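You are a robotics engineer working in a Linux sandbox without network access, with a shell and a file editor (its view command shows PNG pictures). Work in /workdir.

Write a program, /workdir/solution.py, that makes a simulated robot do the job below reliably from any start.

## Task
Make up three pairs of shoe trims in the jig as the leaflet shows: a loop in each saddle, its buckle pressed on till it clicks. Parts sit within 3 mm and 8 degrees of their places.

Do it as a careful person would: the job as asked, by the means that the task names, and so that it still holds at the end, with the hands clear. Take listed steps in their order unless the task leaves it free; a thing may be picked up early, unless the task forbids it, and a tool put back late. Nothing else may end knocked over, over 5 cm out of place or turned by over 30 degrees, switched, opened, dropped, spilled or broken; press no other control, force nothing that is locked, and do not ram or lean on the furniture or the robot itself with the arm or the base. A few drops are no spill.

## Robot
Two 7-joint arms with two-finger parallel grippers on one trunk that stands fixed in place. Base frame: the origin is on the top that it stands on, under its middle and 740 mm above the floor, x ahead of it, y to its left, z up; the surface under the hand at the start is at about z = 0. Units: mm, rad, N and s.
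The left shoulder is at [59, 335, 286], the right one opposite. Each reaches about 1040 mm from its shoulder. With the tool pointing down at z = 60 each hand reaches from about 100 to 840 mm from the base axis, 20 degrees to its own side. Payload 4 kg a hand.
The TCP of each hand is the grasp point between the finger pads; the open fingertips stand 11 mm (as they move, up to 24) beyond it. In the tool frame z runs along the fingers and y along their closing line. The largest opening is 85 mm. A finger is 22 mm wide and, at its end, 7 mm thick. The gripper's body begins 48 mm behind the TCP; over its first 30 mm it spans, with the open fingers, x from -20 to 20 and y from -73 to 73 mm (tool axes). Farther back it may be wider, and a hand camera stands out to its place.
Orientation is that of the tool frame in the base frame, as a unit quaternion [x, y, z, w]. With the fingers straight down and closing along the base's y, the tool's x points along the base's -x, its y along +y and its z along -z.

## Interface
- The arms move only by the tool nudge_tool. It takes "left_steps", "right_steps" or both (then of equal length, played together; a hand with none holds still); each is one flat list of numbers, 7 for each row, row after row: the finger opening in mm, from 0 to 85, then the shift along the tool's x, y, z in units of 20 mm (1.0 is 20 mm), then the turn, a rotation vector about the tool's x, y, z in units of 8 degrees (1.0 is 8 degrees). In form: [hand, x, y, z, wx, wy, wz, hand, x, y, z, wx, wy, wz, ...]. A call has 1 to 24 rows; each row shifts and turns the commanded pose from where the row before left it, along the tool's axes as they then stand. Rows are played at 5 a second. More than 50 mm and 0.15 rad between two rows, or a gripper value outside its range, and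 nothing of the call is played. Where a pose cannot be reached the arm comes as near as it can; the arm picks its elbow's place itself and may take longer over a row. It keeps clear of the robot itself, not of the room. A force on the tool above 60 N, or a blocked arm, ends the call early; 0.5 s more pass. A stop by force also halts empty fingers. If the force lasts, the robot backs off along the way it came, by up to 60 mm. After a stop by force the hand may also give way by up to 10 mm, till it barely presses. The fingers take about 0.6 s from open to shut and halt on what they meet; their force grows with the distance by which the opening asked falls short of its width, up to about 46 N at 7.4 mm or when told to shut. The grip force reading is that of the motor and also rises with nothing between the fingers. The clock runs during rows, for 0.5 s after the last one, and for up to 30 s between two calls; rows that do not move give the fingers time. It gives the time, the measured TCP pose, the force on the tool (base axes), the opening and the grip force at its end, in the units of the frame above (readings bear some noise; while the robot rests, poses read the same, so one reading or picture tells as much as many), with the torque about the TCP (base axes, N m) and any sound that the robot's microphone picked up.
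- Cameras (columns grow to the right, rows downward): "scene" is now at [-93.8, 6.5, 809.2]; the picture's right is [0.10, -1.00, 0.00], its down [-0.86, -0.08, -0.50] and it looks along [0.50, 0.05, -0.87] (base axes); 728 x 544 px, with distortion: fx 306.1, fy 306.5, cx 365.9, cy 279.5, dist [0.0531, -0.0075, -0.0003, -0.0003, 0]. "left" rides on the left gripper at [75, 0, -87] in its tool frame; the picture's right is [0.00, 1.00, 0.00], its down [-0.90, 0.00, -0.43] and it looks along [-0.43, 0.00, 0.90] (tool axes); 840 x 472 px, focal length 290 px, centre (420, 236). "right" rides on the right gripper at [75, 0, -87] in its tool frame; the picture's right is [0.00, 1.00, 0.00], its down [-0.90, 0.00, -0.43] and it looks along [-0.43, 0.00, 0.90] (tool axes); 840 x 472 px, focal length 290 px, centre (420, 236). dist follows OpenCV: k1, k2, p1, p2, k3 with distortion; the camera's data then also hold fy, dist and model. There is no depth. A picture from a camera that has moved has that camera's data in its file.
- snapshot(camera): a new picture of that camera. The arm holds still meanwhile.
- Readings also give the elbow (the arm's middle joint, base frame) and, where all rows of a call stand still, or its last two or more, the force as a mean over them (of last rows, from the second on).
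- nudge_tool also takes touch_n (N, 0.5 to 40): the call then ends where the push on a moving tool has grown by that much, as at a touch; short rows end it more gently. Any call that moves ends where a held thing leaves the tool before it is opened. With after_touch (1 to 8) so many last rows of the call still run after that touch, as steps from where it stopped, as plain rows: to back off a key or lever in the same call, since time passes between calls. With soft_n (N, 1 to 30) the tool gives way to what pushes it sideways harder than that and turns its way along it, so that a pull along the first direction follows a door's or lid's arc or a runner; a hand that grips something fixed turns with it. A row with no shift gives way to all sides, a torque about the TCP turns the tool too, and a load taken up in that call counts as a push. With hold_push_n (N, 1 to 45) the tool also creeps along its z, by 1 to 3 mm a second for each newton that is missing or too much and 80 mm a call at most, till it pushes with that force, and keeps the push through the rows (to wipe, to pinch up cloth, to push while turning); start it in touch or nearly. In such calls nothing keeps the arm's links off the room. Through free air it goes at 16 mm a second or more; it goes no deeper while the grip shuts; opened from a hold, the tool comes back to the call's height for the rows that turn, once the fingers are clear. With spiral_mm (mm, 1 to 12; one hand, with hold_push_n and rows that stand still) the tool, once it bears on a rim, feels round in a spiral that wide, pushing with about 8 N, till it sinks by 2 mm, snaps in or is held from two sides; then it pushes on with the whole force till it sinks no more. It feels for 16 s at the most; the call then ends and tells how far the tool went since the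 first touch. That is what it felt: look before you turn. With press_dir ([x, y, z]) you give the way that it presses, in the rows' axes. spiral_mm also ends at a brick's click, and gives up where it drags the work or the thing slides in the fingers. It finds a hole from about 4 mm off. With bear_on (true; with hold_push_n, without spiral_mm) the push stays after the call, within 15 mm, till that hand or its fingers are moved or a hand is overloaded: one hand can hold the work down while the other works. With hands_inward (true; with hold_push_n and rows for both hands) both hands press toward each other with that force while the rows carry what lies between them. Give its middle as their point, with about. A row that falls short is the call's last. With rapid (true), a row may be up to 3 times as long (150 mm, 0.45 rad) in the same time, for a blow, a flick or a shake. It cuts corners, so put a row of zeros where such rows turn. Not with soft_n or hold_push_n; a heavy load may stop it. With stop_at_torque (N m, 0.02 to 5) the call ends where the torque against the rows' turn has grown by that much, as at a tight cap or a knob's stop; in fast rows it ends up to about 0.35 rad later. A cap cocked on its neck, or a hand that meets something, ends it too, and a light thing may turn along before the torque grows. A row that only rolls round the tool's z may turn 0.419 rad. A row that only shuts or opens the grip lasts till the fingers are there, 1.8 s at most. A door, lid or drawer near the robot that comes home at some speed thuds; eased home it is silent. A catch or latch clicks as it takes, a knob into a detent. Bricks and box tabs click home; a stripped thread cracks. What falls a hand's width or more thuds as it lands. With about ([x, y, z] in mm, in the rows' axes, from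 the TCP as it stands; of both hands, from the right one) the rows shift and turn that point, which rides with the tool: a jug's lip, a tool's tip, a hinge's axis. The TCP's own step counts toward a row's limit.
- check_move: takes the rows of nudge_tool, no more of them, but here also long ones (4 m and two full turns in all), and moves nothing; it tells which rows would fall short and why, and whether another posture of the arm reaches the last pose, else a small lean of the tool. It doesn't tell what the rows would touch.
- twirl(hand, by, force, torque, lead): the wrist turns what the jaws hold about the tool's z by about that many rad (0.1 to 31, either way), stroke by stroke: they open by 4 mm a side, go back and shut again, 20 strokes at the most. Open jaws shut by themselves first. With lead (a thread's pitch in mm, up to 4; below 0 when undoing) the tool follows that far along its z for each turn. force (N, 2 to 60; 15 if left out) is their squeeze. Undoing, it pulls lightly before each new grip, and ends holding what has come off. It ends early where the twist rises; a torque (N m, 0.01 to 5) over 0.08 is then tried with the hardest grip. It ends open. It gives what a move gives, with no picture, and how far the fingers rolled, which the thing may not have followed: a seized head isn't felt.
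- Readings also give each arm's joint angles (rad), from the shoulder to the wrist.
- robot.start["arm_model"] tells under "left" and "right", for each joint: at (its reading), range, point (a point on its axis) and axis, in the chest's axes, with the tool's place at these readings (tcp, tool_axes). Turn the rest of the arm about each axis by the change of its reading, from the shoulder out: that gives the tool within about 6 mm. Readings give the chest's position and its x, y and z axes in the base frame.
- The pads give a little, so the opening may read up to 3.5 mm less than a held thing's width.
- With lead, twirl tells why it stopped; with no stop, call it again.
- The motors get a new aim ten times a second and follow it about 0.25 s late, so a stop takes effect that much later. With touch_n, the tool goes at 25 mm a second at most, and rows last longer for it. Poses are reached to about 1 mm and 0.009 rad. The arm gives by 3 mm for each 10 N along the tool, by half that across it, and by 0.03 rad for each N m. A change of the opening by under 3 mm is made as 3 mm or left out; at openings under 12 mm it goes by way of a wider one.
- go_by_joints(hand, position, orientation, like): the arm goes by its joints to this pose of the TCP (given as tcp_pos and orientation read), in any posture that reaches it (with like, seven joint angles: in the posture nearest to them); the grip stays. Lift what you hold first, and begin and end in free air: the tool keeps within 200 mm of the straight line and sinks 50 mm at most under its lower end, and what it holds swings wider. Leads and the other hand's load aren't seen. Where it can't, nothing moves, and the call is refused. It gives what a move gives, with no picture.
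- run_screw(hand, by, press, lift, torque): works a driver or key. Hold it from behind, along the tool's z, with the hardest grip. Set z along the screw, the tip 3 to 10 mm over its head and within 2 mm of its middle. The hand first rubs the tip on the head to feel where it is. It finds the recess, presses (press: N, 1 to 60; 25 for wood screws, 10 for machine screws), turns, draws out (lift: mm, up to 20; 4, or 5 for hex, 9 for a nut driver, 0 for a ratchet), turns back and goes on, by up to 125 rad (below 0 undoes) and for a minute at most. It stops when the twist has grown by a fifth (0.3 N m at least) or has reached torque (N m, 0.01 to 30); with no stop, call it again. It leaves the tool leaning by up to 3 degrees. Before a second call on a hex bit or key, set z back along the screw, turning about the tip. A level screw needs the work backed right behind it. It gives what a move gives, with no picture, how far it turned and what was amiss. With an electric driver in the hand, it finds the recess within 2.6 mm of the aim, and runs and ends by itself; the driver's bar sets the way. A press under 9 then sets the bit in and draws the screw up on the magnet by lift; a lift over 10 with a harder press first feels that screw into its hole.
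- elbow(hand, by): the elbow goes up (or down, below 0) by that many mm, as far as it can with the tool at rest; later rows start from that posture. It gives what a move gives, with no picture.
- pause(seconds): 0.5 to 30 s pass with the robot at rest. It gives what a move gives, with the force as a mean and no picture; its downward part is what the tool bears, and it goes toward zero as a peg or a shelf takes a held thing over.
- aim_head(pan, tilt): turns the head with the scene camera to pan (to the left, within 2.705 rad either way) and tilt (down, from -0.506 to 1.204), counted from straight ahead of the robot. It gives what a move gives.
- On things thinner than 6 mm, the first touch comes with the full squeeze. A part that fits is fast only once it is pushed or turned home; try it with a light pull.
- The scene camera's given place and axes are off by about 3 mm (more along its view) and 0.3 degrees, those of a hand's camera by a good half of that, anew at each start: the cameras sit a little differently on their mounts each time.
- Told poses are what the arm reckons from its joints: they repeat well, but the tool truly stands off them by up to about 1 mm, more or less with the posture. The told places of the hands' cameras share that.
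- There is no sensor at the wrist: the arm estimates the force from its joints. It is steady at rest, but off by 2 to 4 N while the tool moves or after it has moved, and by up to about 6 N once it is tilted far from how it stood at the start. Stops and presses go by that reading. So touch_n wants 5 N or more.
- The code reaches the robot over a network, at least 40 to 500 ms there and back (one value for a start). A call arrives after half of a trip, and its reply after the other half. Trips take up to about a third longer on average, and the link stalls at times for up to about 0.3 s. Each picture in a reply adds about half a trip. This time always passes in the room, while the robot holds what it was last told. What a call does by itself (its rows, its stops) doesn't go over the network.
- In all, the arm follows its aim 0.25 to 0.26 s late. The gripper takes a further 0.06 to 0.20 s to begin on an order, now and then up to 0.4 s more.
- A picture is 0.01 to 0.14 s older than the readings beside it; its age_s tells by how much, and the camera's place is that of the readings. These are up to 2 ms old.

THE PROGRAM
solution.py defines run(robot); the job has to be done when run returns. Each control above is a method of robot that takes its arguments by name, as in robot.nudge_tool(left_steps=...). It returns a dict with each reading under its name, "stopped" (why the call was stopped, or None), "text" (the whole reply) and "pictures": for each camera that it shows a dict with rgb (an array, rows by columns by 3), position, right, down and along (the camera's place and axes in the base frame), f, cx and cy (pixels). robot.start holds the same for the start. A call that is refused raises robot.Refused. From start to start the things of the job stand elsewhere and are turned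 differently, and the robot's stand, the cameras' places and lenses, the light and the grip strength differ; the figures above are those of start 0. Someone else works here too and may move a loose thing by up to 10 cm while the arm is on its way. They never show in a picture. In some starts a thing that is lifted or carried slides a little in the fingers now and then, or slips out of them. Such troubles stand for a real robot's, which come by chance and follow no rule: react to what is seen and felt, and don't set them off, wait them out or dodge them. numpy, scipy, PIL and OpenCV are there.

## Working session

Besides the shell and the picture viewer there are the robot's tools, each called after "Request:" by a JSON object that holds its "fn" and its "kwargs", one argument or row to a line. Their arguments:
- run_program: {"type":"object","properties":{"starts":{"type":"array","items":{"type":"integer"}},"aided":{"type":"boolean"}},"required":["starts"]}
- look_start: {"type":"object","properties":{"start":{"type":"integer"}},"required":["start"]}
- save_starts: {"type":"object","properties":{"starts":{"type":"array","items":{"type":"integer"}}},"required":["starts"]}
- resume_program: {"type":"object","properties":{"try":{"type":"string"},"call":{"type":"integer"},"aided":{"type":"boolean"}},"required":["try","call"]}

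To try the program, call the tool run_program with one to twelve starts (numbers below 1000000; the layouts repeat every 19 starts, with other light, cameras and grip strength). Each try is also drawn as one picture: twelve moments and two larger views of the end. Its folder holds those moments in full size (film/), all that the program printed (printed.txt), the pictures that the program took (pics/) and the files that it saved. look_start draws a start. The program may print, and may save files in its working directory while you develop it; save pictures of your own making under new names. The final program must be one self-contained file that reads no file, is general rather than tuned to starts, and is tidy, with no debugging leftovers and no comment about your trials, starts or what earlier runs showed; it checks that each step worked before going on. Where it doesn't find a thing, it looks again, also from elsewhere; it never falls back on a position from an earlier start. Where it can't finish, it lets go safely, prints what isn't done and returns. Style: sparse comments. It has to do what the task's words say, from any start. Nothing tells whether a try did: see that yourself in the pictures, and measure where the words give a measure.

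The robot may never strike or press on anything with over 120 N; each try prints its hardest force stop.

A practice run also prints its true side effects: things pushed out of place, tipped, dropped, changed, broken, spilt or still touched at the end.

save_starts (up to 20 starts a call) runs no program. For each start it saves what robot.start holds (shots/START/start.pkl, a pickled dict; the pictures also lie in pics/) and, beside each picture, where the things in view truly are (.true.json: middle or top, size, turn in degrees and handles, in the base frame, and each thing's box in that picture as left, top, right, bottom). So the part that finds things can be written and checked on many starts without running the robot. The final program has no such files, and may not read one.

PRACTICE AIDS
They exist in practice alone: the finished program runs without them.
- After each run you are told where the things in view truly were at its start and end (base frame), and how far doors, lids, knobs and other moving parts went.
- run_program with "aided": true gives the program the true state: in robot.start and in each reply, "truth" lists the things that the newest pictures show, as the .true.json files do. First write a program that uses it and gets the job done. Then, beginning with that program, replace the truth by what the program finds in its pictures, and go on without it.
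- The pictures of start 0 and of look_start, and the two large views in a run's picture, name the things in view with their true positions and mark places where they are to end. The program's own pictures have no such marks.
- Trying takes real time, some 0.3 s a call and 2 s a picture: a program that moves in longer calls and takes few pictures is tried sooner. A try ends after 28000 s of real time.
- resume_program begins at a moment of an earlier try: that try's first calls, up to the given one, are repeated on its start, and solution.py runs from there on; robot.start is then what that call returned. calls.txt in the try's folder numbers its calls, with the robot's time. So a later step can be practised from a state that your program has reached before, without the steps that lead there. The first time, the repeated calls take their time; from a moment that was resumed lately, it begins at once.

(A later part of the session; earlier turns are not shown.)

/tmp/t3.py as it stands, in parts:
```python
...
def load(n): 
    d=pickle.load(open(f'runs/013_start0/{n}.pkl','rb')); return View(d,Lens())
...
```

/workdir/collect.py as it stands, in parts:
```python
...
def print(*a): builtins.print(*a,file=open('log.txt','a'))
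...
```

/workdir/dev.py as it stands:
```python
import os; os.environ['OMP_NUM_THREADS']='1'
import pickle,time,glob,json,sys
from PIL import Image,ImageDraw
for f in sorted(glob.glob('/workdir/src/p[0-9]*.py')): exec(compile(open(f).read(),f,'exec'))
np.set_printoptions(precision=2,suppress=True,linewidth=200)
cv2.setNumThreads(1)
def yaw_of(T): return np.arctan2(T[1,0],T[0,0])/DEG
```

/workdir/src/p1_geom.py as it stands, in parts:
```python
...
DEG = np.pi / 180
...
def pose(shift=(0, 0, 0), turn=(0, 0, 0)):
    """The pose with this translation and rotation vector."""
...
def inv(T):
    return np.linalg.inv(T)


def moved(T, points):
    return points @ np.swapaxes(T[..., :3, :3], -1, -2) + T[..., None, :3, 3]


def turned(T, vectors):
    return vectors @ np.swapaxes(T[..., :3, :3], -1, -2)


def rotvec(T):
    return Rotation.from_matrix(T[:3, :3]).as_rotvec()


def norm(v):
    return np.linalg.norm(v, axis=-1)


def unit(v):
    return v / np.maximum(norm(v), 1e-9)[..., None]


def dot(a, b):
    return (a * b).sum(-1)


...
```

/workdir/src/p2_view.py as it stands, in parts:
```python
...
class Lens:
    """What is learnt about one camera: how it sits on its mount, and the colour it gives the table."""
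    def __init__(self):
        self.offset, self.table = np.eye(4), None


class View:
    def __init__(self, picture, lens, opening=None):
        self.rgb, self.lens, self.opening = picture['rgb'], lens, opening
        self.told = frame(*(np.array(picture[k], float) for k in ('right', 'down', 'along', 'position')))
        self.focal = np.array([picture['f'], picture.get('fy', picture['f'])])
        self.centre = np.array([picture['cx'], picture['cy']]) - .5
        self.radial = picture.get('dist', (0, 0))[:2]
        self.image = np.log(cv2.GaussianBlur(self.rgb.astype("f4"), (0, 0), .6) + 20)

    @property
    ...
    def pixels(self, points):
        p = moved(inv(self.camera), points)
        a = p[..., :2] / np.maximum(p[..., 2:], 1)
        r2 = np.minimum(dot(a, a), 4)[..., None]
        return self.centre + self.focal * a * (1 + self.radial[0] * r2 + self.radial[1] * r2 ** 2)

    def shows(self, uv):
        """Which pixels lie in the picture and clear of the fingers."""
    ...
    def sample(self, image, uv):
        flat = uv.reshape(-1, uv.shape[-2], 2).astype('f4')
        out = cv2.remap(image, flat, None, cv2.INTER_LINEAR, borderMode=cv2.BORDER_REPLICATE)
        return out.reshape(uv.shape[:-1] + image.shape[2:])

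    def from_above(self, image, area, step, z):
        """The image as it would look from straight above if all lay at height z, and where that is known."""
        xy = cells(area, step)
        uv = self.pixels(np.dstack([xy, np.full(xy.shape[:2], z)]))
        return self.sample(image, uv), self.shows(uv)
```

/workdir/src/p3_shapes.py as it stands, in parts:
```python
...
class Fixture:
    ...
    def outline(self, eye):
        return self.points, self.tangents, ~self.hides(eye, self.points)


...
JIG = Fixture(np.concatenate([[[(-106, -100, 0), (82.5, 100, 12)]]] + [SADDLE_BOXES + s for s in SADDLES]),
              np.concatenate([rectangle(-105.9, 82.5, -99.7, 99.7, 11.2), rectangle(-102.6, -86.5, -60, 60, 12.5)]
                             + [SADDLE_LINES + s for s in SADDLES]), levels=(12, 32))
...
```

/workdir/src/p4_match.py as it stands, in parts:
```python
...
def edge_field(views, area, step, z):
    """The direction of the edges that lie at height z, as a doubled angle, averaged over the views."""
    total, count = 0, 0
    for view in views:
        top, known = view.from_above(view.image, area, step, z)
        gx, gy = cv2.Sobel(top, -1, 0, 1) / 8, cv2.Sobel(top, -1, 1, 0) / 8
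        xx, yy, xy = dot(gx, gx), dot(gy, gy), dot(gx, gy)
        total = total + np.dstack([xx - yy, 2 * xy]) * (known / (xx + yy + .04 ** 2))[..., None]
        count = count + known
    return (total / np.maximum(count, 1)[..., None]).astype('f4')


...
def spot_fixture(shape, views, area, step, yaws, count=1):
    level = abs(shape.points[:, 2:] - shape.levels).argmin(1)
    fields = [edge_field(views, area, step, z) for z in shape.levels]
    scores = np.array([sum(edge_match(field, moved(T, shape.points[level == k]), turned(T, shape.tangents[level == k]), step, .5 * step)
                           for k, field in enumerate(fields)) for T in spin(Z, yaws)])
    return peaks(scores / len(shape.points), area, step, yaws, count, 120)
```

Request:
{"fn": "run_program", "kwargs": {
  "starts": [1,3,4,7,8,9,11,12,13,16,17,18],
  "aided": true
}}

```text
start 1: the program ran to its end; ended at 143 s after 74 calls; force stops 0; side effects: none; picture: runs/015_start1/film.png
truly, at the start (base frame, mm): slotted loop middle [167.0, 132.0, 6.0], turned 88.0 degrees; slotted loop middle [208.0, 238.0, 9.0], turned 158.0 degrees; slotted loop middle [353.0, 213.0, 12.0], turned 179.0 degrees; slotted loop middle [168.0, 397.0, 6.0], turned -167.0 degrees; slotted loop middle [443.0, 381.0, 6.0], turned -35.0 degrees; slotted loop middle [206.0, 37.0, 18.0], turned -92.0 degrees; pronged buckle middle [157.0, -175.0, 23.0], turned -3.0 degrees; pronged buckle middle [249.0, -57.0, 23.0], turned -2.0 degrees; pronged buckle middle [160.0, -55.0, 23.0], turned -1.0 degrees; pronged buckle middle [248.0, -116.0, 23.0], turned 0.0 degrees; pronged buckle middle [158.0, -115.0, 23.0], turned 1.0 degrees; pronged buckle middle [247.0, -176.0, 23.0], turned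 2.0 degrees; leaflet middle [529.0, 34.0, 133.0], turned -91.0 degrees; buckle rest middle [203.0, -116.0, 9.0], turned -91.0 degrees; punch stand middle [330.0, 560.0, 22.0], turned -90.0 degrees; loop rest middle [305.0, 320.0, 9.0], turned -90.0 degrees
truly, at the end (base frame, mm): slotted loop middle [167.0, 132.0, 6.0], turned 88.0 degrees; slotted loop middle [208.0, 238.0, 9.0], turned 158.0 degrees; slotted loop middle [353.0, 213.0, 12.0], turned 179.0 degrees; slotted loop middle [168.0, 397.0, 6.0], turned -167.0 degrees; slotted loop middle [443.0, 381.0, 6.0], turned -35.0 degrees; slotted loop middle [206.0, 37.0, 18.0], turned -92.0 degrees; pronged buckle middle [157.0, -175.0, 23.0], turned -3.0 degrees; pronged buckle middle [249.0, -57.0, 23.0], turned -2.0 degrees; pronged buckle middle [160.0, -55.0, 23.0], turned -1.0 degrees; pronged buckle middle [248.0, -116.0, 23.0], turned 0.0 degrees; pronged buckle middle [158.0, -115.0, 23.0], turned 1.0 degrees; pronged buckle middle [247.0, -176.0, 23.0], turned 2.0 degrees; buckle rest middle [203.0, -116.0, 9.0], turned -91.0 degrees; leather swatch middle [201.0, -550.0, 19.0], turned -90.0 degrees; leather swatch middle [279.0, -550.0, 19.0], turned -90.0 degrees; leather swatch middle [123.0, -550.0, 19.0], turned -90.0 degrees

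start 3: the program ran to its end; ended at 137 s after 72 calls; force stops 0; side effects: none; picture: runs/015_start3/film.png
truly, at the start (base frame, mm): slotted loop middle [140.0, 267.0, 15.0], turned -176.0 degrees; slotted loop middle [369.0, 338.0, 9.0], turned 137.0 degrees; slotted loop middle [159.0, 153.0, 12.0], turned -173.0 degrees; slotted loop middle [224.0, 185.0, 15.0], turned -85.0 degrees; slotted loop middle [219.0, 387.0, 6.0], turned 159.0 degrees; slotted loop middle [312.0, 165.0, 15.0], turned 79.0 degrees; pronged buckle middle [222.0, -277.0, 23.0], turned 10.0 degrees; pronged buckle middle [286.0, -141.0, 23.0], turned 11.0 degrees; pronged buckle middle [198.0, -159.0, 23.0], turned 12.0 degrees; pronged buckle middle [298.0, -200.0, 23.0], turned 13.0 degrees; pronged buckle middle [210.0, -218.0, 23.0], turned 14.0 degrees; pronged buckle middle [310.0, -258.0, 23.0], turned 15.0 degrees; leaflet middle [509.0, 7.0, 133.0], turned -93.0 degrees; loop rest middle [255.0, 270.0, 9.0], turned -90.0 degrees; buckle rest middle [254.0, -209.0, 9.0], turned -78.0 degrees; gauge peg middle [305.0, 466.0, 45.0], turned -90.0 degrees
truly, at the end (base frame, mm): slotted loop middle [140.0, 267.0, 15.0], turned -176.0 degrees; slotted loop middle [369.0, 338.0, 9.0], turned 137.0 degrees; slotted loop middle [159.0, 153.0, 12.0], turned -173.0 degrees; slotted loop middle [224.0, 185.0, 15.0], turned -85.0 degrees; slotted loop middle [219.0, 387.0, 6.0], turned 159.0 degrees; pronged buckle middle [222.0, -277.0, 23.0], turned 10.0 degrees; pronged buckle middle [286.0, -141.0, 23.0], turned 11.0 degrees; pronged buckle middle [198.0, -159.0, 23.0], turned 12.0 degrees; pronged buckle middle [298.0, -200.0, 23.0], turned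 13.0 degrees; pronged buckle middle [210.0, -218.0, 23.0], turned 14.0 degrees; pronged buckle middle [310.0, -258.0, 23.0], turned 15.0 degrees; loop rest middle [255.0, 270.0, 9.0], turned -90.0 degrees; leather swatch middle [229.0, -600.0, 19.0], turned -90.0 degrees; leather swatch middle [151.0, -600.0, 19.0], turned -90.0 degrees; swatch rest middle [190.0, -600.0, 9.0], turned -90.0 degrees; leather swatch middle [307.0, -600.0, 19.0], turned -90.0 degrees

start 4: the program ran to its end; ended at 128 s after 76 calls; force stops 0; side effects: none; picture: runs/015_start4/film.png
truly, at the start (base frame, mm): slotted loop middle [406.0, 392.0, 15.0], turned -165.0 degrees; slotted loop middle [174.0, 176.0, 12.0], turned 35.0 degrees; slotted loop middle [168.0, -23.0, 6.0], turned 15.0 degrees; slotted loop middle [182.0, 315.0, 13.0], turned 112.0 degrees; slotted loop middle [224.0, 382.0, 16.0], turned -168.0 degrees; slotted loop middle [321.0, 404.0, 16.0], turned -133.0 degrees; pronged buckle middle [337.0, -216.0, 23.0], turned 4.0 degrees; pronged buckle middle [414.0, -88.0, 23.0], turned 5.0 degrees; pronged buckle middle [324.0, -97.0, 23.0], turned 6.0 degrees; pronged buckle middle [420.0, -147.0, 23.0], turned 7.0 degrees; pronged buckle middle [330.0, -157.0, 23.0], turned 8.0 degrees; pronged buckle middle [426.0, -207.0, 23.0], turned 9.0 degrees; buckle rest middle [375.0, -152.0, 9.0], turned -84.0 degrees; leaflet middle [594.0, 214.0, 133.0], turned -91.0 degrees; loop rest middle [291.0, 348.0, 9.0], turned -106.0 degrees; gauge peg middle [355.0, 516.0, 45.0], turned -90.0 degrees
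truly, at the end (base frame, mm): slotted loop middle [406.0, 392.0, 15.0], turned -165.0 degrees; slotted loop middle [174.0, 176.0, 12.0], turned 35.0 degrees; slotted loop middle [168.0, -23.0, 6.0], turned 15.0 degrees; slotted loop middle [182.0, 315.0, 13.0], turned 112.0 degrees; slotted loop middle [224.0, 382.0, 16.0], turned -168.0 degrees; slotted loop middle [321.0, 404.0, 16.0], turned -133.0 degrees; pronged buckle middle [337.0, -216.0, 23.0], turned 4.0 degrees; pronged buckle middle [414.0, -88.0, 23.0], turned 5.0 degrees; pronged buckle middle [324.0, -97.0, 23.0], turned 6.0 degrees; pronged buckle middle [420.0, -147.0, 23.0], turned 7.0 degrees; pronged buckle middle [330.0, -157.0, 23.0], turned 8.0 degrees; pronged buckle middle [426.0, -207.0, 23.0], turned 9.0 degrees; buckle rest middle [375.0, -152.0, 9.0], turned -84.0 degrees; leather swatch middle [201.0, -550.0, 19.0], turned -90.0 degrees; leather swatch middle [279.0, -550.0, 19.0], turned -90.0 degrees; leather swatch middle [123.0, -550.0, 19.0], turned -90.0 degrees

start 7: the program ran to its end; ended at 123 s after 73 calls; force stops 0; side effects: none; picture: runs/015_start7/film.png
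truly, at the start (base frame, mm): slotted loop middle [378.0, 176.0, 6.0], turned -82.0 degrees; slotted loop middle [191.0, 391.0, 6.0], turned -145.0 degrees; slotted loop middle [131.0, 243.0, 9.0], turned 127.0 degrees; slotted loop middle [143.0, 13.0, 12.0], turned -14.0 degrees; slotted loop middle [292.0, 291.0, 24.0], turned -74.0 degrees; slotted loop middle [130.0, 124.0, 12.0], turned 55.0 degrees; pronged buckle middle [260.0, -268.0, 23.0], turned -3.0 degrees; pronged buckle middle [352.0, -149.0, 23.0], turned -2.0 degrees; pronged buckle middle [262.0, -148.0, 23.0], turned -1.0 degrees; pronged buckle middle [351.0, -209.0, 23.0], turned 0.0 degrees; pronged buckle middle [261.0, -208.0, 23.0], turned 1.0 degrees; pronged buckle middle [350.0, -269.0, 23.0], turned 2.0 degrees; leaflet middle [529.0, -21.0, 133.0], turned -92.0 degrees; buckle rest middle [306.0, -209.0, 9.0], turned -91.0 degrees; loop rest middle [255.0, 270.0, 9.0], turned -90.0 degrees
truly, at the end (base frame, mm): slotted loop middle [378.0, 176.0, 6.0], turned -82.0 degrees; slotted loop middle [191.0, 391.0, 6.0], turned -145.0 degrees; slotted loop middle [131.0, 243.0, 9.0], turned 127.0 degrees; slotted loop middle [143.0, 13.0, 12.0], turned -14.0 degrees; slotted loop middle [292.0, 291.0, 24.0], turned -74.0 degrees; slotted loop middle [130.0, 124.0, 12.0], turned 55.0 degrees; pronged buckle middle [260.0, -268.0, 23.0], turned -3.0 degrees; pronged buckle middle [352.0, -149.0, 23.0], turned -2.0 degrees; pronged buckle middle [262.0, -148.0, 23.0], turned -1.0 degrees; pronged buckle middle [351.0, -209.0, 23.0], turned 0.0 degrees; pronged buckle middle [261.0, -208.0, 23.0], turned 1.0 degrees; pronged buckle middle [350.0, -269.0, 23.0], turned 2.0 degrees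; leather swatch middle [229.0, -600.0, 19.0], turned -90.0 degrees; leather swatch middle [151.0, -600.0, 19.0], turned -90.0 degrees; swatch rest middle [190.0, -600.0, 9.0], turned -90.0 degrees; buckle rest middle [306.0, -209.0, 9.0], turned -91.0 degrees

start 8: the program ran to its end; ended at 127 s after 76 calls; force stops 0; side effects: none; picture: runs/015_start8/film.png
truly, at the start (base frame, mm): slotted loop middle [165.0, 306.0, 6.0], turned 104.0 degrees; slotted loop middle [469.0, 400.0, 12.0], turned 97.0 degrees; slotted loop middle [391.0, 260.0, 15.0], turned 59.0 degrees; slotted loop middle [413.0, 171.0, 12.0], turned 111.0 degrees; slotted loop middle [216.0, 450.0, 6.0], turned -44.0 degrees; slotted loop middle [484.0, 299.0, 9.0], turned 73.0 degrees; pronged buckle middle [284.0, -230.0, 23.0], turned 23.0 degrees; pronged buckle middle [314.0, -83.0, 23.0], turned 24.0 degrees; pronged buckle middle [233.0, -121.0, 23.0], turned 25.0 degrees; pronged buckle middle [340.0, -137.0, 23.0], turned 26.0 degrees; pronged buckle middle [259.0, -175.0, 23.0], turned 27.0 degrees; pronged buckle middle [365.0, -191.0, 23.0], turned 28.0 degrees; loop rest middle [372.0, 347.0, 9.0], turned -92.0 degrees; leaflet middle [578.0, 13.0, 133.0], turned -88.0 degrees; gauge peg middle [355.0, 516.0, 45.0], turned -90.0 degrees; buckle rest middle [299.0, -156.0, 9.0], turned -65.0 degrees
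truly, at the end (base frame, mm): slotted loop middle [165.0, 306.0, 6.0], turned 104.0 degrees; slotted loop middle [469.0, 400.0, 12.0], turned 97.0 degrees; slotted loop middle [391.0, 260.0, 15.0], turned 59.0 degrees; slotted loop middle [413.0, 171.0, 12.0], turned 111.0 degrees; slotted loop middle [216.0, 450.0, 6.0], turned -44.0 degrees; slotted loop middle [484.0, 299.0, 9.0], turned 73.0 degrees; pronged buckle middle [284.0, -230.0, 23.0], turned 23.0 degrees; pronged buckle middle [314.0, -83.0, 23.0], turned 24.0 degrees; pronged buckle middle [233.0, -121.0, 23.0], turned 25.0 degrees; pronged buckle middle [340.0, -137.0, 23.0], turned 26.0 degrees; pronged buckle middle [259.0, -175.0, 23.0], turned 27.0 degrees; pronged buckle middle [365.0, -191.0, 23.0], turned 28.0 degrees; leaflet middle [578.0, 13.0, 133.0], turned -88.0 degrees; loop rest middle [372.0, 347.0, 9.0], turned -92.0 degrees; leather swatch middle [201.0, -550.0, 19.0], turned -90.0 degrees; leather swatch middle [279.0, -550.0, 19.0], turned -90.0 degrees

start 9: the program ran to its end; ended at 138 s after 76 calls; force stops 0; side effects: none; picture: runs/015_start9/film.png
truly, at the start (base frame, mm): slotted loop middle [284.0, 382.0, 9.0], turned -146.0 degrees; slotted loop middle [131.0, 253.0, 6.0], turned -79.0 degrees; slotted loop middle [264.0, 174.0, 6.0], turned -167.0 degrees; slotted loop middle [369.0, 119.0, 12.0], turned 118.0 degrees; slotted loop middle [375.0, 357.0, 15.0], turned 55.0 degrees; slotted loop middle [399.0, 262.0, 12.0], turned 8.0 degrees; pronged buckle middle [82.0, -209.0, 23.0], turned -13.0 degrees; pronged buckle middle [193.0, -109.0, 23.0], turned -12.0 degrees; pronged buckle middle [105.0, -92.0, 23.0], turned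 -11.0 degrees; pronged buckle middle [182.0, -168.0, 23.0], turned -10.0 degrees; pronged buckle middle [94.0, -151.0, 23.0], turned -9.0 degrees; pronged buckle middle [170.0, -227.0, 23.0], turned -8.0 degrees; leaflet middle [548.0, -22.0, 133.0], turned -84.0 degrees; loop rest middle [311.0, 279.0, 9.0], turned -87.0 degrees; gauge peg middle [305.0, 466.0, 45.0], turned -90.0 degrees; wide hole punch middle [255.0, 466.0, 34.0], turned -90.0 degrees
truly, at the end (base frame, mm): slotted loop middle [284.0, 382.0, 9.0], turned -146.0 degrees; slotted loop middle [131.0, 253.0, 6.0], turned -79.0 degrees; slotted loop middle [264.0, 174.0, 6.0], turned -167.0 degrees; slotted loop middle [369.0, 119.0, 12.0], turned 118.0 degrees; slotted loop middle [375.0, 357.0, 15.0], turned 55.0 degrees; slotted loop middle [399.0, 262.0, 12.0], turned 8.0 degrees; pronged buckle middle [82.0, -209.0, 23.0], turned -13.0 degrees; pronged buckle middle [193.0, -109.0, 23.0], turned -12.0 degrees; pronged buckle middle [105.0, -92.0, 23.0], turned -11.0 degrees; pronged buckle middle [182.0, -168.0, 23.0], turned -10.0 degrees; pronged buckle middle [94.0, -151.0, 23.0], turned -9.0 degrees; pronged buckle middle [170.0, -227.0, 23.0], turned -8.0 degrees; loop rest middle [311.0, 279.0, 9.0], turned -87.0 degrees; leaflet middle [548.0, -22.0, 133.0], turned -84.0 degrees; leather swatch middle [229.0, -600.0, 19.0], turned -90.0 degrees; leather swatch middle [151.0, -600.0, 19.0], turned -90.0 degrees

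start 11: the program ran to its end; ended at 115 s after 70 calls; force stops 0; side effects: none; picture: runs/015_start11/film.png
truly, at the start (base frame, mm): slotted loop middle [166.0, 39.0, 6.0], turned -140.0 degrees; slotted loop middle [176.0, 125.0, 6.0], turned -116.0 degrees; slotted loop middle [289.0, 385.0, 6.0], turned -19.0 degrees; slotted loop middle [385.0, 149.0, 14.0], turned 7.0 degrees; slotted loop middle [397.0, 384.0, 6.0], turned 158.0 degrees; slotted loop middle [303.0, 298.0, 18.0], turned -175.0 degrees; pronged buckle middle [175.0, -203.0, 23.0], turned -24.0 degrees; pronged buckle middle [304.0, -126.0, 23.0], turned -23.0 degrees; pronged buckle middle [221.0, -92.0, 23.0], turned -22.0 degrees; pronged buckle middle [281.0, -182.0, 23.0], turned -21.0 degrees; pronged buckle middle [198.0, -147.0, 23.0], turned -20.0 degrees; pronged buckle middle [258.0, -237.0, 23.0], turned -19.0 degrees; leaflet middle [571.0, 119.0, 133.0], turned -92.0 degrees; loop rest middle [312.0, 263.0, 9.0], turned -88.0 degrees; buckle rest middle [239.0, -164.0, 9.0], turned -112.0 degrees; gauge peg middle [355.0, 466.0, 45.0], turned -90.0 degrees
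truly, at the end (base frame, mm): slotted loop middle [166.0, 39.0, 6.0], turned -140.0 degrees; slotted loop middle [176.0, 125.0, 6.0], turned -116.0 degrees; slotted loop middle [289.0, 385.0, 6.0], turned -19.0 degrees; slotted loop middle [303.0, 298.0, 18.0], turned -175.0 degrees; pronged buckle middle [175.0, -203.0, 23.0], turned -24.0 degrees; pronged buckle middle [304.0, -126.0, 23.0], turned -23.0 degrees; pronged buckle middle [221.0, -92.0, 23.0], turned -22.0 degrees; pronged buckle middle [281.0, -182.0, 23.0], turned -21.0 degrees; pronged buckle middle [198.0, -147.0, 23.0], turned -20.0 degrees; pronged buckle middle [258.0, -237.0, 23.0], turned -19.0 degrees; buckle rest middle [239.0, -164.0, 9.0], turned -112.0 degrees; leather swatch middle [201.0, -600.0, 19.0], turned -90.0 degrees; leather swatch middle [279.0, -600.0, 19.0], turned -90.0 degrees; leather swatch middle [123.0, -600.0, 19.0], turned -90.0 degrees; swatch rest middle [240.0, -600.0, 9.0], turned -90.0 degrees; loop rest middle [312.0, 263.0, 9.0], turned -88.0 degrees

start 12: the program ran to its end; ended at 145 s after 74 calls; force stops 0; side effects: none; picture: runs/015_start12/film.png
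truly, at the start (base frame, mm): slotted loop middle [227.0, 302.0, 6.0], turned 114.0 degrees; slotted loop middle [134.0, 148.0, 20.0], turned 17.0 degrees; slotted loop middle [217.0, 207.0, 16.0], turned 95.0 degrees; slotted loop middle [420.0, -77.0, 12.0], turned 104.0 degrees; slotted loop middle [245.0, 76.0, 11.0], turned 3.0 degrees; slotted loop middle [300.0, 213.0, 12.0], turned -145.0 degrees; pronged buckle middle [213.0, -356.0, 23.0], turned 15.0 degrees; pronged buckle middle [264.0, -215.0, 23.0], turned 16.0 degrees; pronged buckle middle [178.0, -241.0, 23.0], turned 17.0 degrees; pronged buckle middle [281.0, -272.0, 23.0], turned 18.0 degrees; pronged buckle middle [195.0, -298.0, 23.0], turned 19.0 degrees; pronged buckle middle [299.0, -330.0, 23.0], turned 20.0 degrees; leaflet middle [609.0, 21.0, 133.0], turned -91.0 degrees; buckle rest middle [238.0, -285.0, 9.0], turned -73.0 degrees; loop rest middle [201.0, 158.0, 9.0], turned -87.0 degrees; gauge peg middle [355.0, 366.0, 45.0], turned -90.0 degrees
truly, at the end (base frame, mm): slotted loop middle [227.0, 302.0, 6.0], turned 114.0 degrees; slotted loop middle [134.0, 148.0, 20.0], turned 17.0 degrees; slotted loop middle [217.0, 207.0, 16.0], turned 95.0 degrees; slotted loop middle [420.0, -77.0, 12.0], turned 104.0 degrees; slotted loop middle [245.0, 76.0, 11.0], turned 3.0 degrees; slotted loop middle [300.0, 213.0, 12.0], turned -145.0 degrees; pronged buckle middle [213.0, -356.0, 23.0], turned 15.0 degrees; pronged buckle middle [264.0, -215.0, 23.0], turned 16.0 degrees; pronged buckle middle [178.0, -241.0, 23.0], turned 17.0 degrees; pronged buckle middle [281.0, -272.0, 23.0], turned 18.0 degrees; pronged buckle middle [195.0, -298.0, 23.0], turned 19.0 degrees; pronged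 buckle middle [299.0, -330.0, 23.0], turned 20.0 degrees; leaflet middle [609.0, 21.0, 133.0], turned -91.0 degrees; buckle rest middle [238.0, -285.0, 9.0], turned -73.0 degrees; leather swatch middle [201.0, -700.0, 19.0], turned -90.0 degrees; leather swatch middle [279.0, -700.0, 19.0], turned -90.0 degrees

start 13: the program ran to its end; ended at 148 s after 77 calls; force stops 0; side effects: none; picture: runs/015_start13/film.png
truly, at the start (base frame, mm): slotted loop middle [413.0, -313.0, 13.0], turned -107.0 degrees; slotted loop middle [395.0, -124.0, 6.0], turned 108.0 degrees; slotted loop middle [134.0, -398.0, 6.0], turned 7.0 degrees; slotted loop middle [319.0, -190.0, 13.0], turned -1.0 degrees; slotted loop middle [144.0, -114.0, 6.0], turned -124.0 degrees; slotted loop middle [254.0, -120.0, 16.0], turned 83.0 degrees; pronged buckle middle [161.0, -568.0, 23.0], turned -22.0 degrees; pronged buckle middle [287.0, -486.0, 23.0], turned -21.0 degrees; pronged buckle middle [202.0, -455.0, 23.0], turned -20.0 degrees; pronged buckle middle [266.0, -543.0, 23.0], turned -19.0 degrees; pronged buckle middle [181.0, -512.0, 23.0], turned -18.0 degrees; pronged buckle middle [245.0, -599.0, 23.0], turned -17.0 degrees; leather swatch middle [123.0, -950.0, 19.0], turned -90.0 degrees; leaflet middle [575.0, -254.0, 133.0], turned -86.0 degrees; leather swatch middle [201.0, -950.0, 19.0], turned -90.0 degrees; gauge peg middle [355.0, 116.0, 45.0], turned -90.0 degrees
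truly, at the end (base frame, mm): slotted loop middle [413.0, -313.0, 13.0], turned -107.0 degrees; slotted loop middle [395.0, -124.0, 6.0], turned 108.0 degrees; slotted loop middle [134.0, -398.0, 6.0], turned 7.0 degrees; slotted loop middle [319.0, -190.0, 13.0], turned -1.0 degrees; slotted loop middle [144.0, -114.0, 6.0], turned -124.0 degrees; slotted loop middle [254.0, -120.0, 16.0], turned 83.0 degrees; pronged buckle middle [161.0, -568.0, 23.0], turned -22.0 degrees; pronged buckle middle [287.0, -486.0, 23.0], turned -21.0 degrees; pronged buckle middle [202.0, -455.0, 23.0], turned -20.0 degrees; pronged buckle middle [266.0, -543.0, 23.0], turned -19.0 degrees; pronged buckle middle [181.0, -512.0, 23.0], turned -18.0 degrees; pronged buckle middle [245.0, -599.0, 23.0], turned -17.0 degrees; loop rest middle [264.0, -60.0, 9.0], turned -77.0 degrees; gauge peg middle [355.0, 116.0, 45.0], turned -90.0 degrees; wide hole punch middle [305.0, 116.0, 34.0], turned -90.0 degrees; leaflet middle [575.0, -254.0, 133.0], turned -86.0 degrees

start 16: the program ran to its end; ended at 129 s after 76 calls; force stops 0; side effects: none; picture: runs/015_start16/film.png
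truly, at the start (base frame, mm): slotted loop middle [355.0, 362.0, 6.0], turned 139.0 degrees; slotted loop middle [143.0, 393.0, 6.0], turned -14.0 degrees; slotted loop middle [127.0, 251.0, 6.0], turned 70.0 degrees; slotted loop middle [367.0, 232.0, 9.0], turned 86.0 degrees; slotted loop middle [278.0, 333.0, 15.0], turned 103.0 degrees; slotted loop middle [196.0, 268.0, 16.0], turned 114.0 degrees; pronged buckle middle [94.0, -241.0, 23.0], turned 11.0 degrees; pronged buckle middle [155.0, -104.0, 23.0], turned 12.0 degrees; pronged buckle middle [68.0, -124.0, 23.0], turned 13.0 degrees; pronged buckle middle [169.0, -162.0, 23.0], turned 14.0 degrees; pronged buckle middle [81.0, -183.0, 23.0], turned 15.0 degrees; pronged buckle middle [182.0, -221.0, 23.0], turned 16.0 degrees; leaflet middle [522.0, 20.0, 133.0], turned -84.0 degrees; gauge peg middle [305.0, 466.0, 45.0], turned -90.0 degrees; fine hole punch middle [305.0, 510.0, 34.0], turned -90.0 degrees; wide hole punch middle [255.0, 466.0, 34.0], turned -90.0 degrees
truly, at the end (base frame, mm): slotted loop middle [355.0, 362.0, 6.0], turned 139.0 degrees; slotted loop middle [143.0, 393.0, 6.0], turned -14.0 degrees; slotted loop middle [127.0, 251.0, 6.0], turned 70.0 degrees; slotted loop middle [367.0, 232.0, 9.0], turned 86.0 degrees; slotted loop middle [278.0, 333.0, 15.0], turned 103.0 degrees; slotted loop middle [196.0, 268.0, 16.0], turned 114.0 degrees; pronged buckle middle [94.0, -241.0, 23.0], turned 11.0 degrees; pronged buckle middle [155.0, -104.0, 23.0], turned 12.0 degrees; pronged buckle middle [68.0, -124.0, 23.0], turned 13.0 degrees; pronged buckle middle [169.0, -162.0, 23.0], turned 14.0 degrees; pronged buckle middle [81.0, -183.0, 23.0], turned 15.0 degrees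; pronged buckle middle [182.0, -221.0, 23.0], turned 16.0 degrees; loop rest middle [255.0, 270.0, 9.0], turned -90.0 degrees; leaflet middle [522.0, 20.0, 133.0], turned -84.0 degrees; gauge peg middle [305.0, 466.0, 45.0], turned -90.0 degrees; wide hole punch middle [255.0, 466.0, 34.0], turned -90.0 degrees

start 17: the program ran to its end; ended at 135 s after 73 calls; force stops 0; side effects: none; picture: runs/015_start17/film.png
truly, at the start (base frame, mm): slotted loop middle [168.0, 172.0, 6.0], turned 79.0 degrees; slotted loop middle [307.0, 240.0, 18.0], turned -23.0 degrees; slotted loop middle [365.0, 337.0, 9.0], turned -116.0 degrees; slotted loop middle [415.0, -14.0, 13.0], turned 89.0 degrees; slotted loop middle [449.0, 289.0, 6.0], turned 1.0 degrees; slotted loop middle [220.0, 290.0, 15.0], turned 68.0 degrees; pronged buckle middle [178.0, -250.0, 23.0], turned -26.0 degrees; pronged buckle middle [309.0, -176.0, 23.0], turned -25.0 degrees; pronged buckle middle [226.0, -140.0, 23.0], turned -24.0 degrees; pronged buckle middle [285.0, -231.0, 23.0], turned -23.0 degrees; pronged buckle middle [202.0, -195.0, 23.0], turned -22.0 degrees; pronged buckle middle [261.0, -286.0, 23.0], turned -21.0 degrees; leaflet middle [579.0, -88.0, 133.0], turned -97.0 degrees; loop rest middle [305.0, 223.0, 9.0], turned -90.0 degrees; buckle rest middle [244.0, -213.0, 9.0], turned -114.0 degrees; gauge peg middle [355.0, 416.0, 45.0], turned -90.0 degrees
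truly, at the end (base frame, mm): slotted loop middle [168.0, 172.0, 6.0], turned 79.0 degrees; slotted loop middle [307.0, 240.0, 18.0], turned -23.0 degrees; slotted loop middle [365.0, 337.0, 9.0], turned -116.0 degrees; slotted loop middle [415.0, -14.0, 13.0], turned 89.0 degrees; slotted loop middle [449.0, 289.0, 6.0], turned 1.0 degrees; slotted loop middle [220.0, 290.0, 15.0], turned 68.0 degrees; pronged buckle middle [178.0, -250.0, 23.0], turned -26.0 degrees; pronged buckle middle [309.0, -176.0, 23.0], turned -25.0 degrees; pronged buckle middle [226.0, -140.0, 23.0], turned -24.0 degrees; pronged buckle middle [285.0, -231.0, 23.0], turned -23.0 degrees; pronged buckle middle [202.0, -195.0, 23.0], turned -22.0 degrees; pronged buckle middle [261.0, -286.0, 23.0], turned -21.0 degrees; leaflet middle [579.0, -88.0, 133.0], turned -97.0 degrees; buckle rest middle [244.0, -213.0, 9.0], turned -114.0 degrees; loop rest middle [305.0, 223.0, 9.0], turned -90.0 degrees; leather swatch middle [201.0, -650.0, 19.0], turned -90.0 degrees

start 18: the program ran to its end; ended at 156 s after 77 calls; force stops 0; side effects: none; picture: runs/015_start18/film.png
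truly, at the start (base frame, mm): slotted loop middle [341.0, 292.0, 24.0], turned 151.0 degrees; slotted loop middle [167.0, 394.0, 6.0], turned -42.0 degrees; slotted loop middle [427.0, 322.0, 6.0], turned 98.0 degrees; slotted loop middle [376.0, 212.0, 13.0], turned -3.0 degrees; slotted loop middle [250.0, 477.0, 6.0], turned -78.0 degrees; slotted loop middle [347.0, -10.0, 12.0], turned 158.0 degrees; pronged buckle middle [207.0, -225.0, 23.0], turned 9.0 degrees; pronged buckle middle [274.0, -90.0, 23.0], turned 10.0 degrees; pronged buckle middle [185.0, -107.0, 23.0], turned 11.0 degrees; pronged buckle middle [285.0, -149.0, 23.0], turned 12.0 degrees; pronged buckle middle [196.0, -166.0, 23.0], turned 13.0 degrees; pronged buckle middle [296.0, -208.0, 23.0], turned 14.0 degrees; leaflet middle [580.0, 127.0, 133.0], turned -86.0 degrees; loop rest middle [305.0, 320.0, 9.0], turned -90.0 degrees; buckle rest middle [240.0, -157.0, 9.0], turned -79.0 degrees; gauge peg middle [355.0, 516.0, 45.0], turned -90.0 degrees
truly, at the end (base frame, mm): slotted loop middle [341.0, 292.0, 24.0], turned 151.0 degrees; slotted loop middle [167.0, 394.0, 6.0], turned -42.0 degrees; slotted loop middle [427.0, 322.0, 6.0], turned 98.0 degrees; slotted loop middle [376.0, 212.0, 13.0], turned -3.0 degrees; slotted loop middle [250.0, 477.0, 6.0], turned -78.0 degrees; slotted loop middle [347.0, -10.0, 12.0], turned 158.0 degrees; pronged buckle middle [207.0, -225.0, 23.0], turned 9.0 degrees; pronged buckle middle [274.0, -90.0, 23.0], turned 10.0 degrees; pronged buckle middle [185.0, -107.0, 23.0], turned 11.0 degrees; pronged buckle middle [285.0, -149.0, 23.0], turned 12.0 degrees; pronged buckle middle [196.0, -166.0, 23.0], turned 13.0 degrees; pronged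 buckle middle [296.0, -208.0, 23.0], turned 14.0 degrees; leaflet middle [580.0, 127.0, 133.0], turned -86.0 degrees; buckle rest middle [240.0, -157.0, 9.0], turned -79.0 degrees; leather swatch middle [201.0, -550.0, 19.0], turned -90.0 degrees; leather swatch middle [279.0, -550.0, 19.0], turned -90.0 degrees
```

```bash
cd /workdir/src && python - <<'E'
s=open('p2_view.py').read()
s=s.replace("""        self.image = np.log(cv2.GaussianBlur(self.rgb.astype("f4"), (0, 0), .6) + 20)\n""","""        if lens.table is None:
            lens.learn_table([self])
        self.image = cv2.GaussianBlur(self.rgb.astype('f4'), (0, 0), .6)
""")
s=s.replace("""        self.offset, self.table = np.eye(4), None
""","""        self.offset, self.table = np.eye(4), None

    def learn_table(self, views):
        tops = [view.from_above(view.rgb, (80, 460, -550, 550), 5, 0) for view in views]
        colours = np.concatenate([top[known] for top, known in tops]).astype(float)
        colours = colours[colours.max(1) < 1.55 * colours.min(1)]
        self.table = np.median(colours, 0)
        for _ in range(4):
            self.table = colours[(abs(np.log((colours + 1) / self.table)) < .2).all(1)].mean(0)
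""")
s=s.replace("""        if lens.table is None:
            lens.learn_table([self])
""","")
open('p2_view.py','w').write(s)
s=open('p4_match.py').read()
s=s.replace("top, known = view.from_above(view.image, area, step, z)\n","top, known = view.from_above(view.image, area, step, z)\n        top = np.log(top + 20)\n")
s+='''

def edge_hints(view, points, tangents, reach, prefer=None):
    """Search across each model edge for the edge in the picture.

    Gives how many pixels away it is, how that changes as the point moves, and how strong the edge is.
    """
    camera = view.camera
    uv = view.pixels(points)
    along = unit(view.pixels(points + .2 * tangents) - uv)
    across = along[..., ::-1] * [1, -1]
    p = moved(inv(camera), points)
    depth = np.maximum(p[..., 2:], 1)
    rate = turned(camera, np.concatenate([across, -dot(across, p[..., :2])[..., None] / depth], -1)) * view.focal[0] / depth
    step = .5 if reach < 4 else 1
    steps = np.arange(-reach - 3, reach + 3.01, step)
    line = uv[..., None, :] + steps[:, None] * across[..., None, :]
    profile = sum(view.sample(view.image, line + k * along[..., None, :]) for k in (-1, 0, 1)) / 3
    slope = norm(np.gradient(profile, step, axis=-2))
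    contrast = slope / (profile.mean(-1) + 25)
    crest = (slope >= np.roll(slope, 1, -1)) & (slope >= np.roll(slope, -1, -1)) & (abs(steps) <= reach)
    merit = crest * np.minimum(contrast, .15) * np.exp(-(steps / reach) ** 2)
    if prefer is not None:
        merit = merit * prefer(profile, round(2 / step), rate)
    k = np.clip(merit.argmax(-1), 1, len(steps) - 2)[..., None]
    before, at, after = (np.take_along_axis(slope, k + d, -1)[..., 0] for d in (-1, 0, 1))
    offset = steps[k[..., 0]] + step * np.clip(.5 * (before - after) / np.minimum(before - 2 * at + after, -1e-6), -1, 1)
    return offset, rate, np.clip(merit.max(-1) / .06, 0, 1), view.shows(uv) & (p[..., 2] > 30)


def solve(jacobian, offsets, weights, scale, stiffness):
    """A robust least-squares step."""
    step = np.zeros(jacobian.shape[:-2] + jacobian.shape[-1:])
    for width in (3 * scale, scale, scale, scale):
        w = weights / (1 + ((offsets - dot(jacobian, step[..., None, :])) / width) ** 2) ** 2
        weighted = np.swapaxes(jacobian * w[..., None], -1, -2)
        step = np.linalg.solve(weighted @ jacobian + np.diag(stiffness), weighted @ offsets[..., None])[..., 0]
    return step


def twist_rates(T, points, rate):
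    """How the offsets change as the frame T shifts along and turns about its own axes."""
    rate = turned(inv(T), rate)
    return np.concatenate([rate, np.cross(moved(inv(T), points), rate)], -1)


FLAT = np.array([.1, .1, 1e9, 1e12, 1e12, 100])
FREE = np.array([.3, .3, .3, 100, 100, 100])


def calibrate(lens, views, jig):
    """Fit the camera's seat on the hand and the jig's pose together. Gives that pose and the share of edges that agree."""
    for reach in (6, 6, 4, 3, 3, 2, 1.5, 1.5):
        found = []
        for view in views:
            points, tangents, visible = JIG.outline(moved(inv(jig), view.camera[None, :3, 3]))
            points = moved(jig, points)
            offset, rate, strength, shown = edge_hints(view, points, turned(jig, tangents), reach)
            rates = np.hstack([twist_rates(jig, points, rate), -twist_rates(view.camera, points, rate)])
            found.append((rates, offset, strength * visible * shown, visible * shown))
        rates, offsets, weights, counted = map(np.concatenate, zip(*found))
        step = solve(rates, offsets, weights, reach / 3, np.r_[FLAT, 1, 1, 1, 3e4, 3e4, 3e4])
        jig, lens.offset = jig @ pose(step[:3], step[3:6]), lens.offset @ pose(step[6:9], step[9:])
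    return jig, (weights * (abs(offsets) < .6)).sum() / max(counted.sum(), 1)
'''
open('p4_match.py','w').write(s)
E
cd .. && cat >> dev.py <<'E'
def dataset(n,cal=True):
    d=pickle.load(open(glob.glob(f'/workdir/runs/01[45]_start{n}/data.pkl')[-1] if n!=13 else '/workdir/runs/015_start13/data.pkl','rb'))
    d['lens']={a:Lens() for a in('left','right')}
    for k in('cal','survey','close'):
        vs=[]
        for p in d[k]:
            v=View(p,d['lens'][p['arm']],p['width']); v.p=p; v.arm=p['arm']; vs.append(v)
        d[k]=vs
    for a,l in d['lens'].items(): l.learn_table([v for v in d['cal']+d['survey'] if v.arm==a])
    f=f'/tmp/cal{n}.pkl'
    if cal and os.path.exists(f):
        c=pickle.load(open(f,'rb')); d['jig']=c['jig']
        for a in d['lens']: d['lens'][a].offset=c[a]
    return d
SETS=[0,1,3,4,7,8,9,11,12,13,16,17,18]
E
cat > /tmp/t5.py <<'E'
exec(open('/workdir/dev.py').read())
for n in SETS:
    d=dataset(n,False); c={}
    for a in('right','left'):
        V=[v for v in d['cal'] if v.arm==a]; l=d['lens'][a]; t=time.time()
        x,y=d['jig'][:2,3]; s,J0=spot_fixture(JIG,V,(x-150,x+150,y-150,y+150),1.5,np.radians(yaw_of(d['jig'])+np.arange(-4,4.1,1)))[0]
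        J,q=calibrate(l,V,J0); c[a]=l.offset; c['jig']=J
        print(n,a,round(s,2),J0[:2,3],J[:3,3],round(yaw_of(J),2),'q %.2f'%q,l.offset[:3,3],rotvec(l.offset)/DEG,l.table.round(),round(time.time()-t,1))
    pickle.dump(c,open(f'/tmp/cal{n}.pkl','wb'))
E
python /tmp/t5.py; grep -h -c 'cannot\|^no' runs/015*/log.txt | tr '\n' ' '
```

```text
0 right 0.53 [309.   0.] [309.53  -0.61  -0.  ] -0.18 q 0.82 [ 0.94  0.77 -0.86] [-0.08  0.1  -0.01] [137. 141. 134.] 0.5
0 left 0.54 [310.5   1.5] [311.38   0.12   0.  ] 0.13 q 0.88 [-2.24 -0.89  0.55] [ 0.07  0.09 -0.1 ] [136. 139. 130.] 0.5
1 right 0.44 [311.5  96.5] [312.26  98.51   0.  ] -0.28 q 0.86 [-0.38 -2.84  5.17] [-0.14  0.05  0.17] [118. 120. 107.] 0.5
1 left 0.54 [311.5  99.5] [310.65  99.53   0.  ] -0.17 q 0.74 [0.67 0.04 2.42] [-0.03 -0.19 -0.03] [139. 140. 125.] 0.5
3 right 0.57 [260.5  50. ] [260.42  50.35  -0.  ] -0.01 q 0.79 [ 0.06 -1.29  2.41] [-0.04 -0.12  0.04] [112. 115. 108.] 0.5
3 left 0.49 [262.  50.] [260.76  50.25   0.  ] 0.19 q 0.82 [0.76 0.88 0.47] [-0.1   0.21 -0.25] [130. 133. 119.] 0.5
4 right 0.61 [310.  99.] [310.19  99.42   0.  ] -0.05 q 0.90 [ 0.15 -1.02  0.24] [-0.02 -0.09  0.11] [127. 123. 107.] 0.5
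4 left 0.45 [311.5  99. ] [311.69  99.98   0.  ] -0.11 q 0.83 [0.24 0.93 3.85] [-0.16 -0.11  0.32] [141. 137. 121.] 0.5
7 right 0.54 [260.5  49. ] [260.7   49.59   0.  ] -0.12 q 0.80 [ 1.22 -0.79  2.39] [-0.   -0.03 -0.07] [155. 154. 140.] 0.5
7 left 0.54 [260.5  50.5] [260.82  50.58   0.  ] 0.28 q 0.79 [ 0.25 -1.02 -0.03] [ 0.   -0.1  -0.24] [166. 170. 157.] 0.5
8 right 0.61 [312.5 102. ] [312.01 101.34  -0.  ] 0.03 q 0.77 [ 0.56  1.16 -0.67] [ 0.06 -0.17 -0.11] [151. 151. 137.] 0.5
8 left 0.62 [311.  100.5] [311.4   99.87   0.  ] 0.02 q 0.71 [ 0.42  0.94 -1.49] [ 0.15 -0.32 -0.07] [143. 142. 128.] 0.4
9 right 0.57 [260.  51.] [260.38  50.7    0.  ] -0.23 q 0.81 [ 0.86  1.23 -0.7 ] [0.08 0.07 0.11] [134. 131. 117.] 0.4
9 left 0.63 [261.5  49.5] [261.5   49.88   0.  ] 0.05 q 0.81 [ 0.35 -0.75 -0.88] [-0.07 -0.   -0.31] [144. 146. 133.] 0.4
11 right 0.53 [311.5  50. ] [310.02  49.42   0.  ] 0.14 q 0.87 [-0.96 -0.07 -1.73] [-0.31 -0.06 -0.08] [135. 133. 123.] 0.5
11 left 0.48 [311.5  51.5] [311.48  50.25   0.  ] -0.03 q 0.88 [ 0.48 -1.85  0.75] [ 0.18 -0.12  0.03] [135. 136. 131.] 0.5
12 right 0.53 [312. -52.] [311.34 -50.75  -0.  ] 0.23 q 0.83 [ 0.37 -1.24  2.67] [ 0.2  -0.16 -0.01] [147. 139. 121.] 0.5
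12 left 0.51 [310.5 -49. ] [311.17 -49.39   0.  ] 0.01 q 0.84 [-0.46 -1.26 -0.89] [ 0.13  0.02 -0.28] [157. 153. 132.] 0.5
13 right 0.56 [ 313.  -300.5] [ 312.01 -300.81   -0.  ] 0.09 q 0.88 [0.95 1.25 0.27] [-0.    0.08 -0.19] [146. 140. 126.] 0.5
13 left 0.51 [ 311.5 -299. ] [ 310.29 -299.26    0.  ] 0.17 q 0.81 [-0.6   1.64 -4.61] [-0.06  0.32 -0.08] [139. 136. 126.] 0.5
16 right 0.46 [262.5  51.5] [260.2   50.55   0.  ] -0.09 q 0.89 [-1.04  2.89  0.59] [ 0.18 -0.11 -0.02] [166. 162. 140.] 0.5
16 left 0.46 [262.5  50. ] [261.57  49.81   0.  ] -0.2 q 0.80 [ 2.52 -0.47 -0.73] [0.08 0.16 0.06] [199. 195. 169.] 0.5
17 right 0.6 [311.5  -1. ] [310.76  -0.83  -0.  ] -0.2 q 0.88 [-0.26 -0.44 -1.47] [ 0.06 -0.22  0.3 ] [140. 134. 113.] 0.5
17 left 0.59 [311.5   0.5] [311.74   0.38  -0.  ] 0.07 q 0.89 [-0.64 -0.85  3.24] [-0.05  0.21  0.02] [144. 139. 118.] 0.5
18 right 0.51 [313.  100.5] [312.25  99.92   0.  ] 0.18 q 0.79 [-1.22  0.75  2.85] [ 0.05 -0.13  0.06] [129. 117.  98.] 0.4
18 left 0.57 [311.5  99. ] [310.91  98.75  -0.  ] -0.11 q 0.82 [ 1.22 -1.31  1.46] [ 0.03 -0.07  0.07] [143. 132. 111.] 0.4
0 0 1 0 0 0 0 0 0 0 0 3 
```

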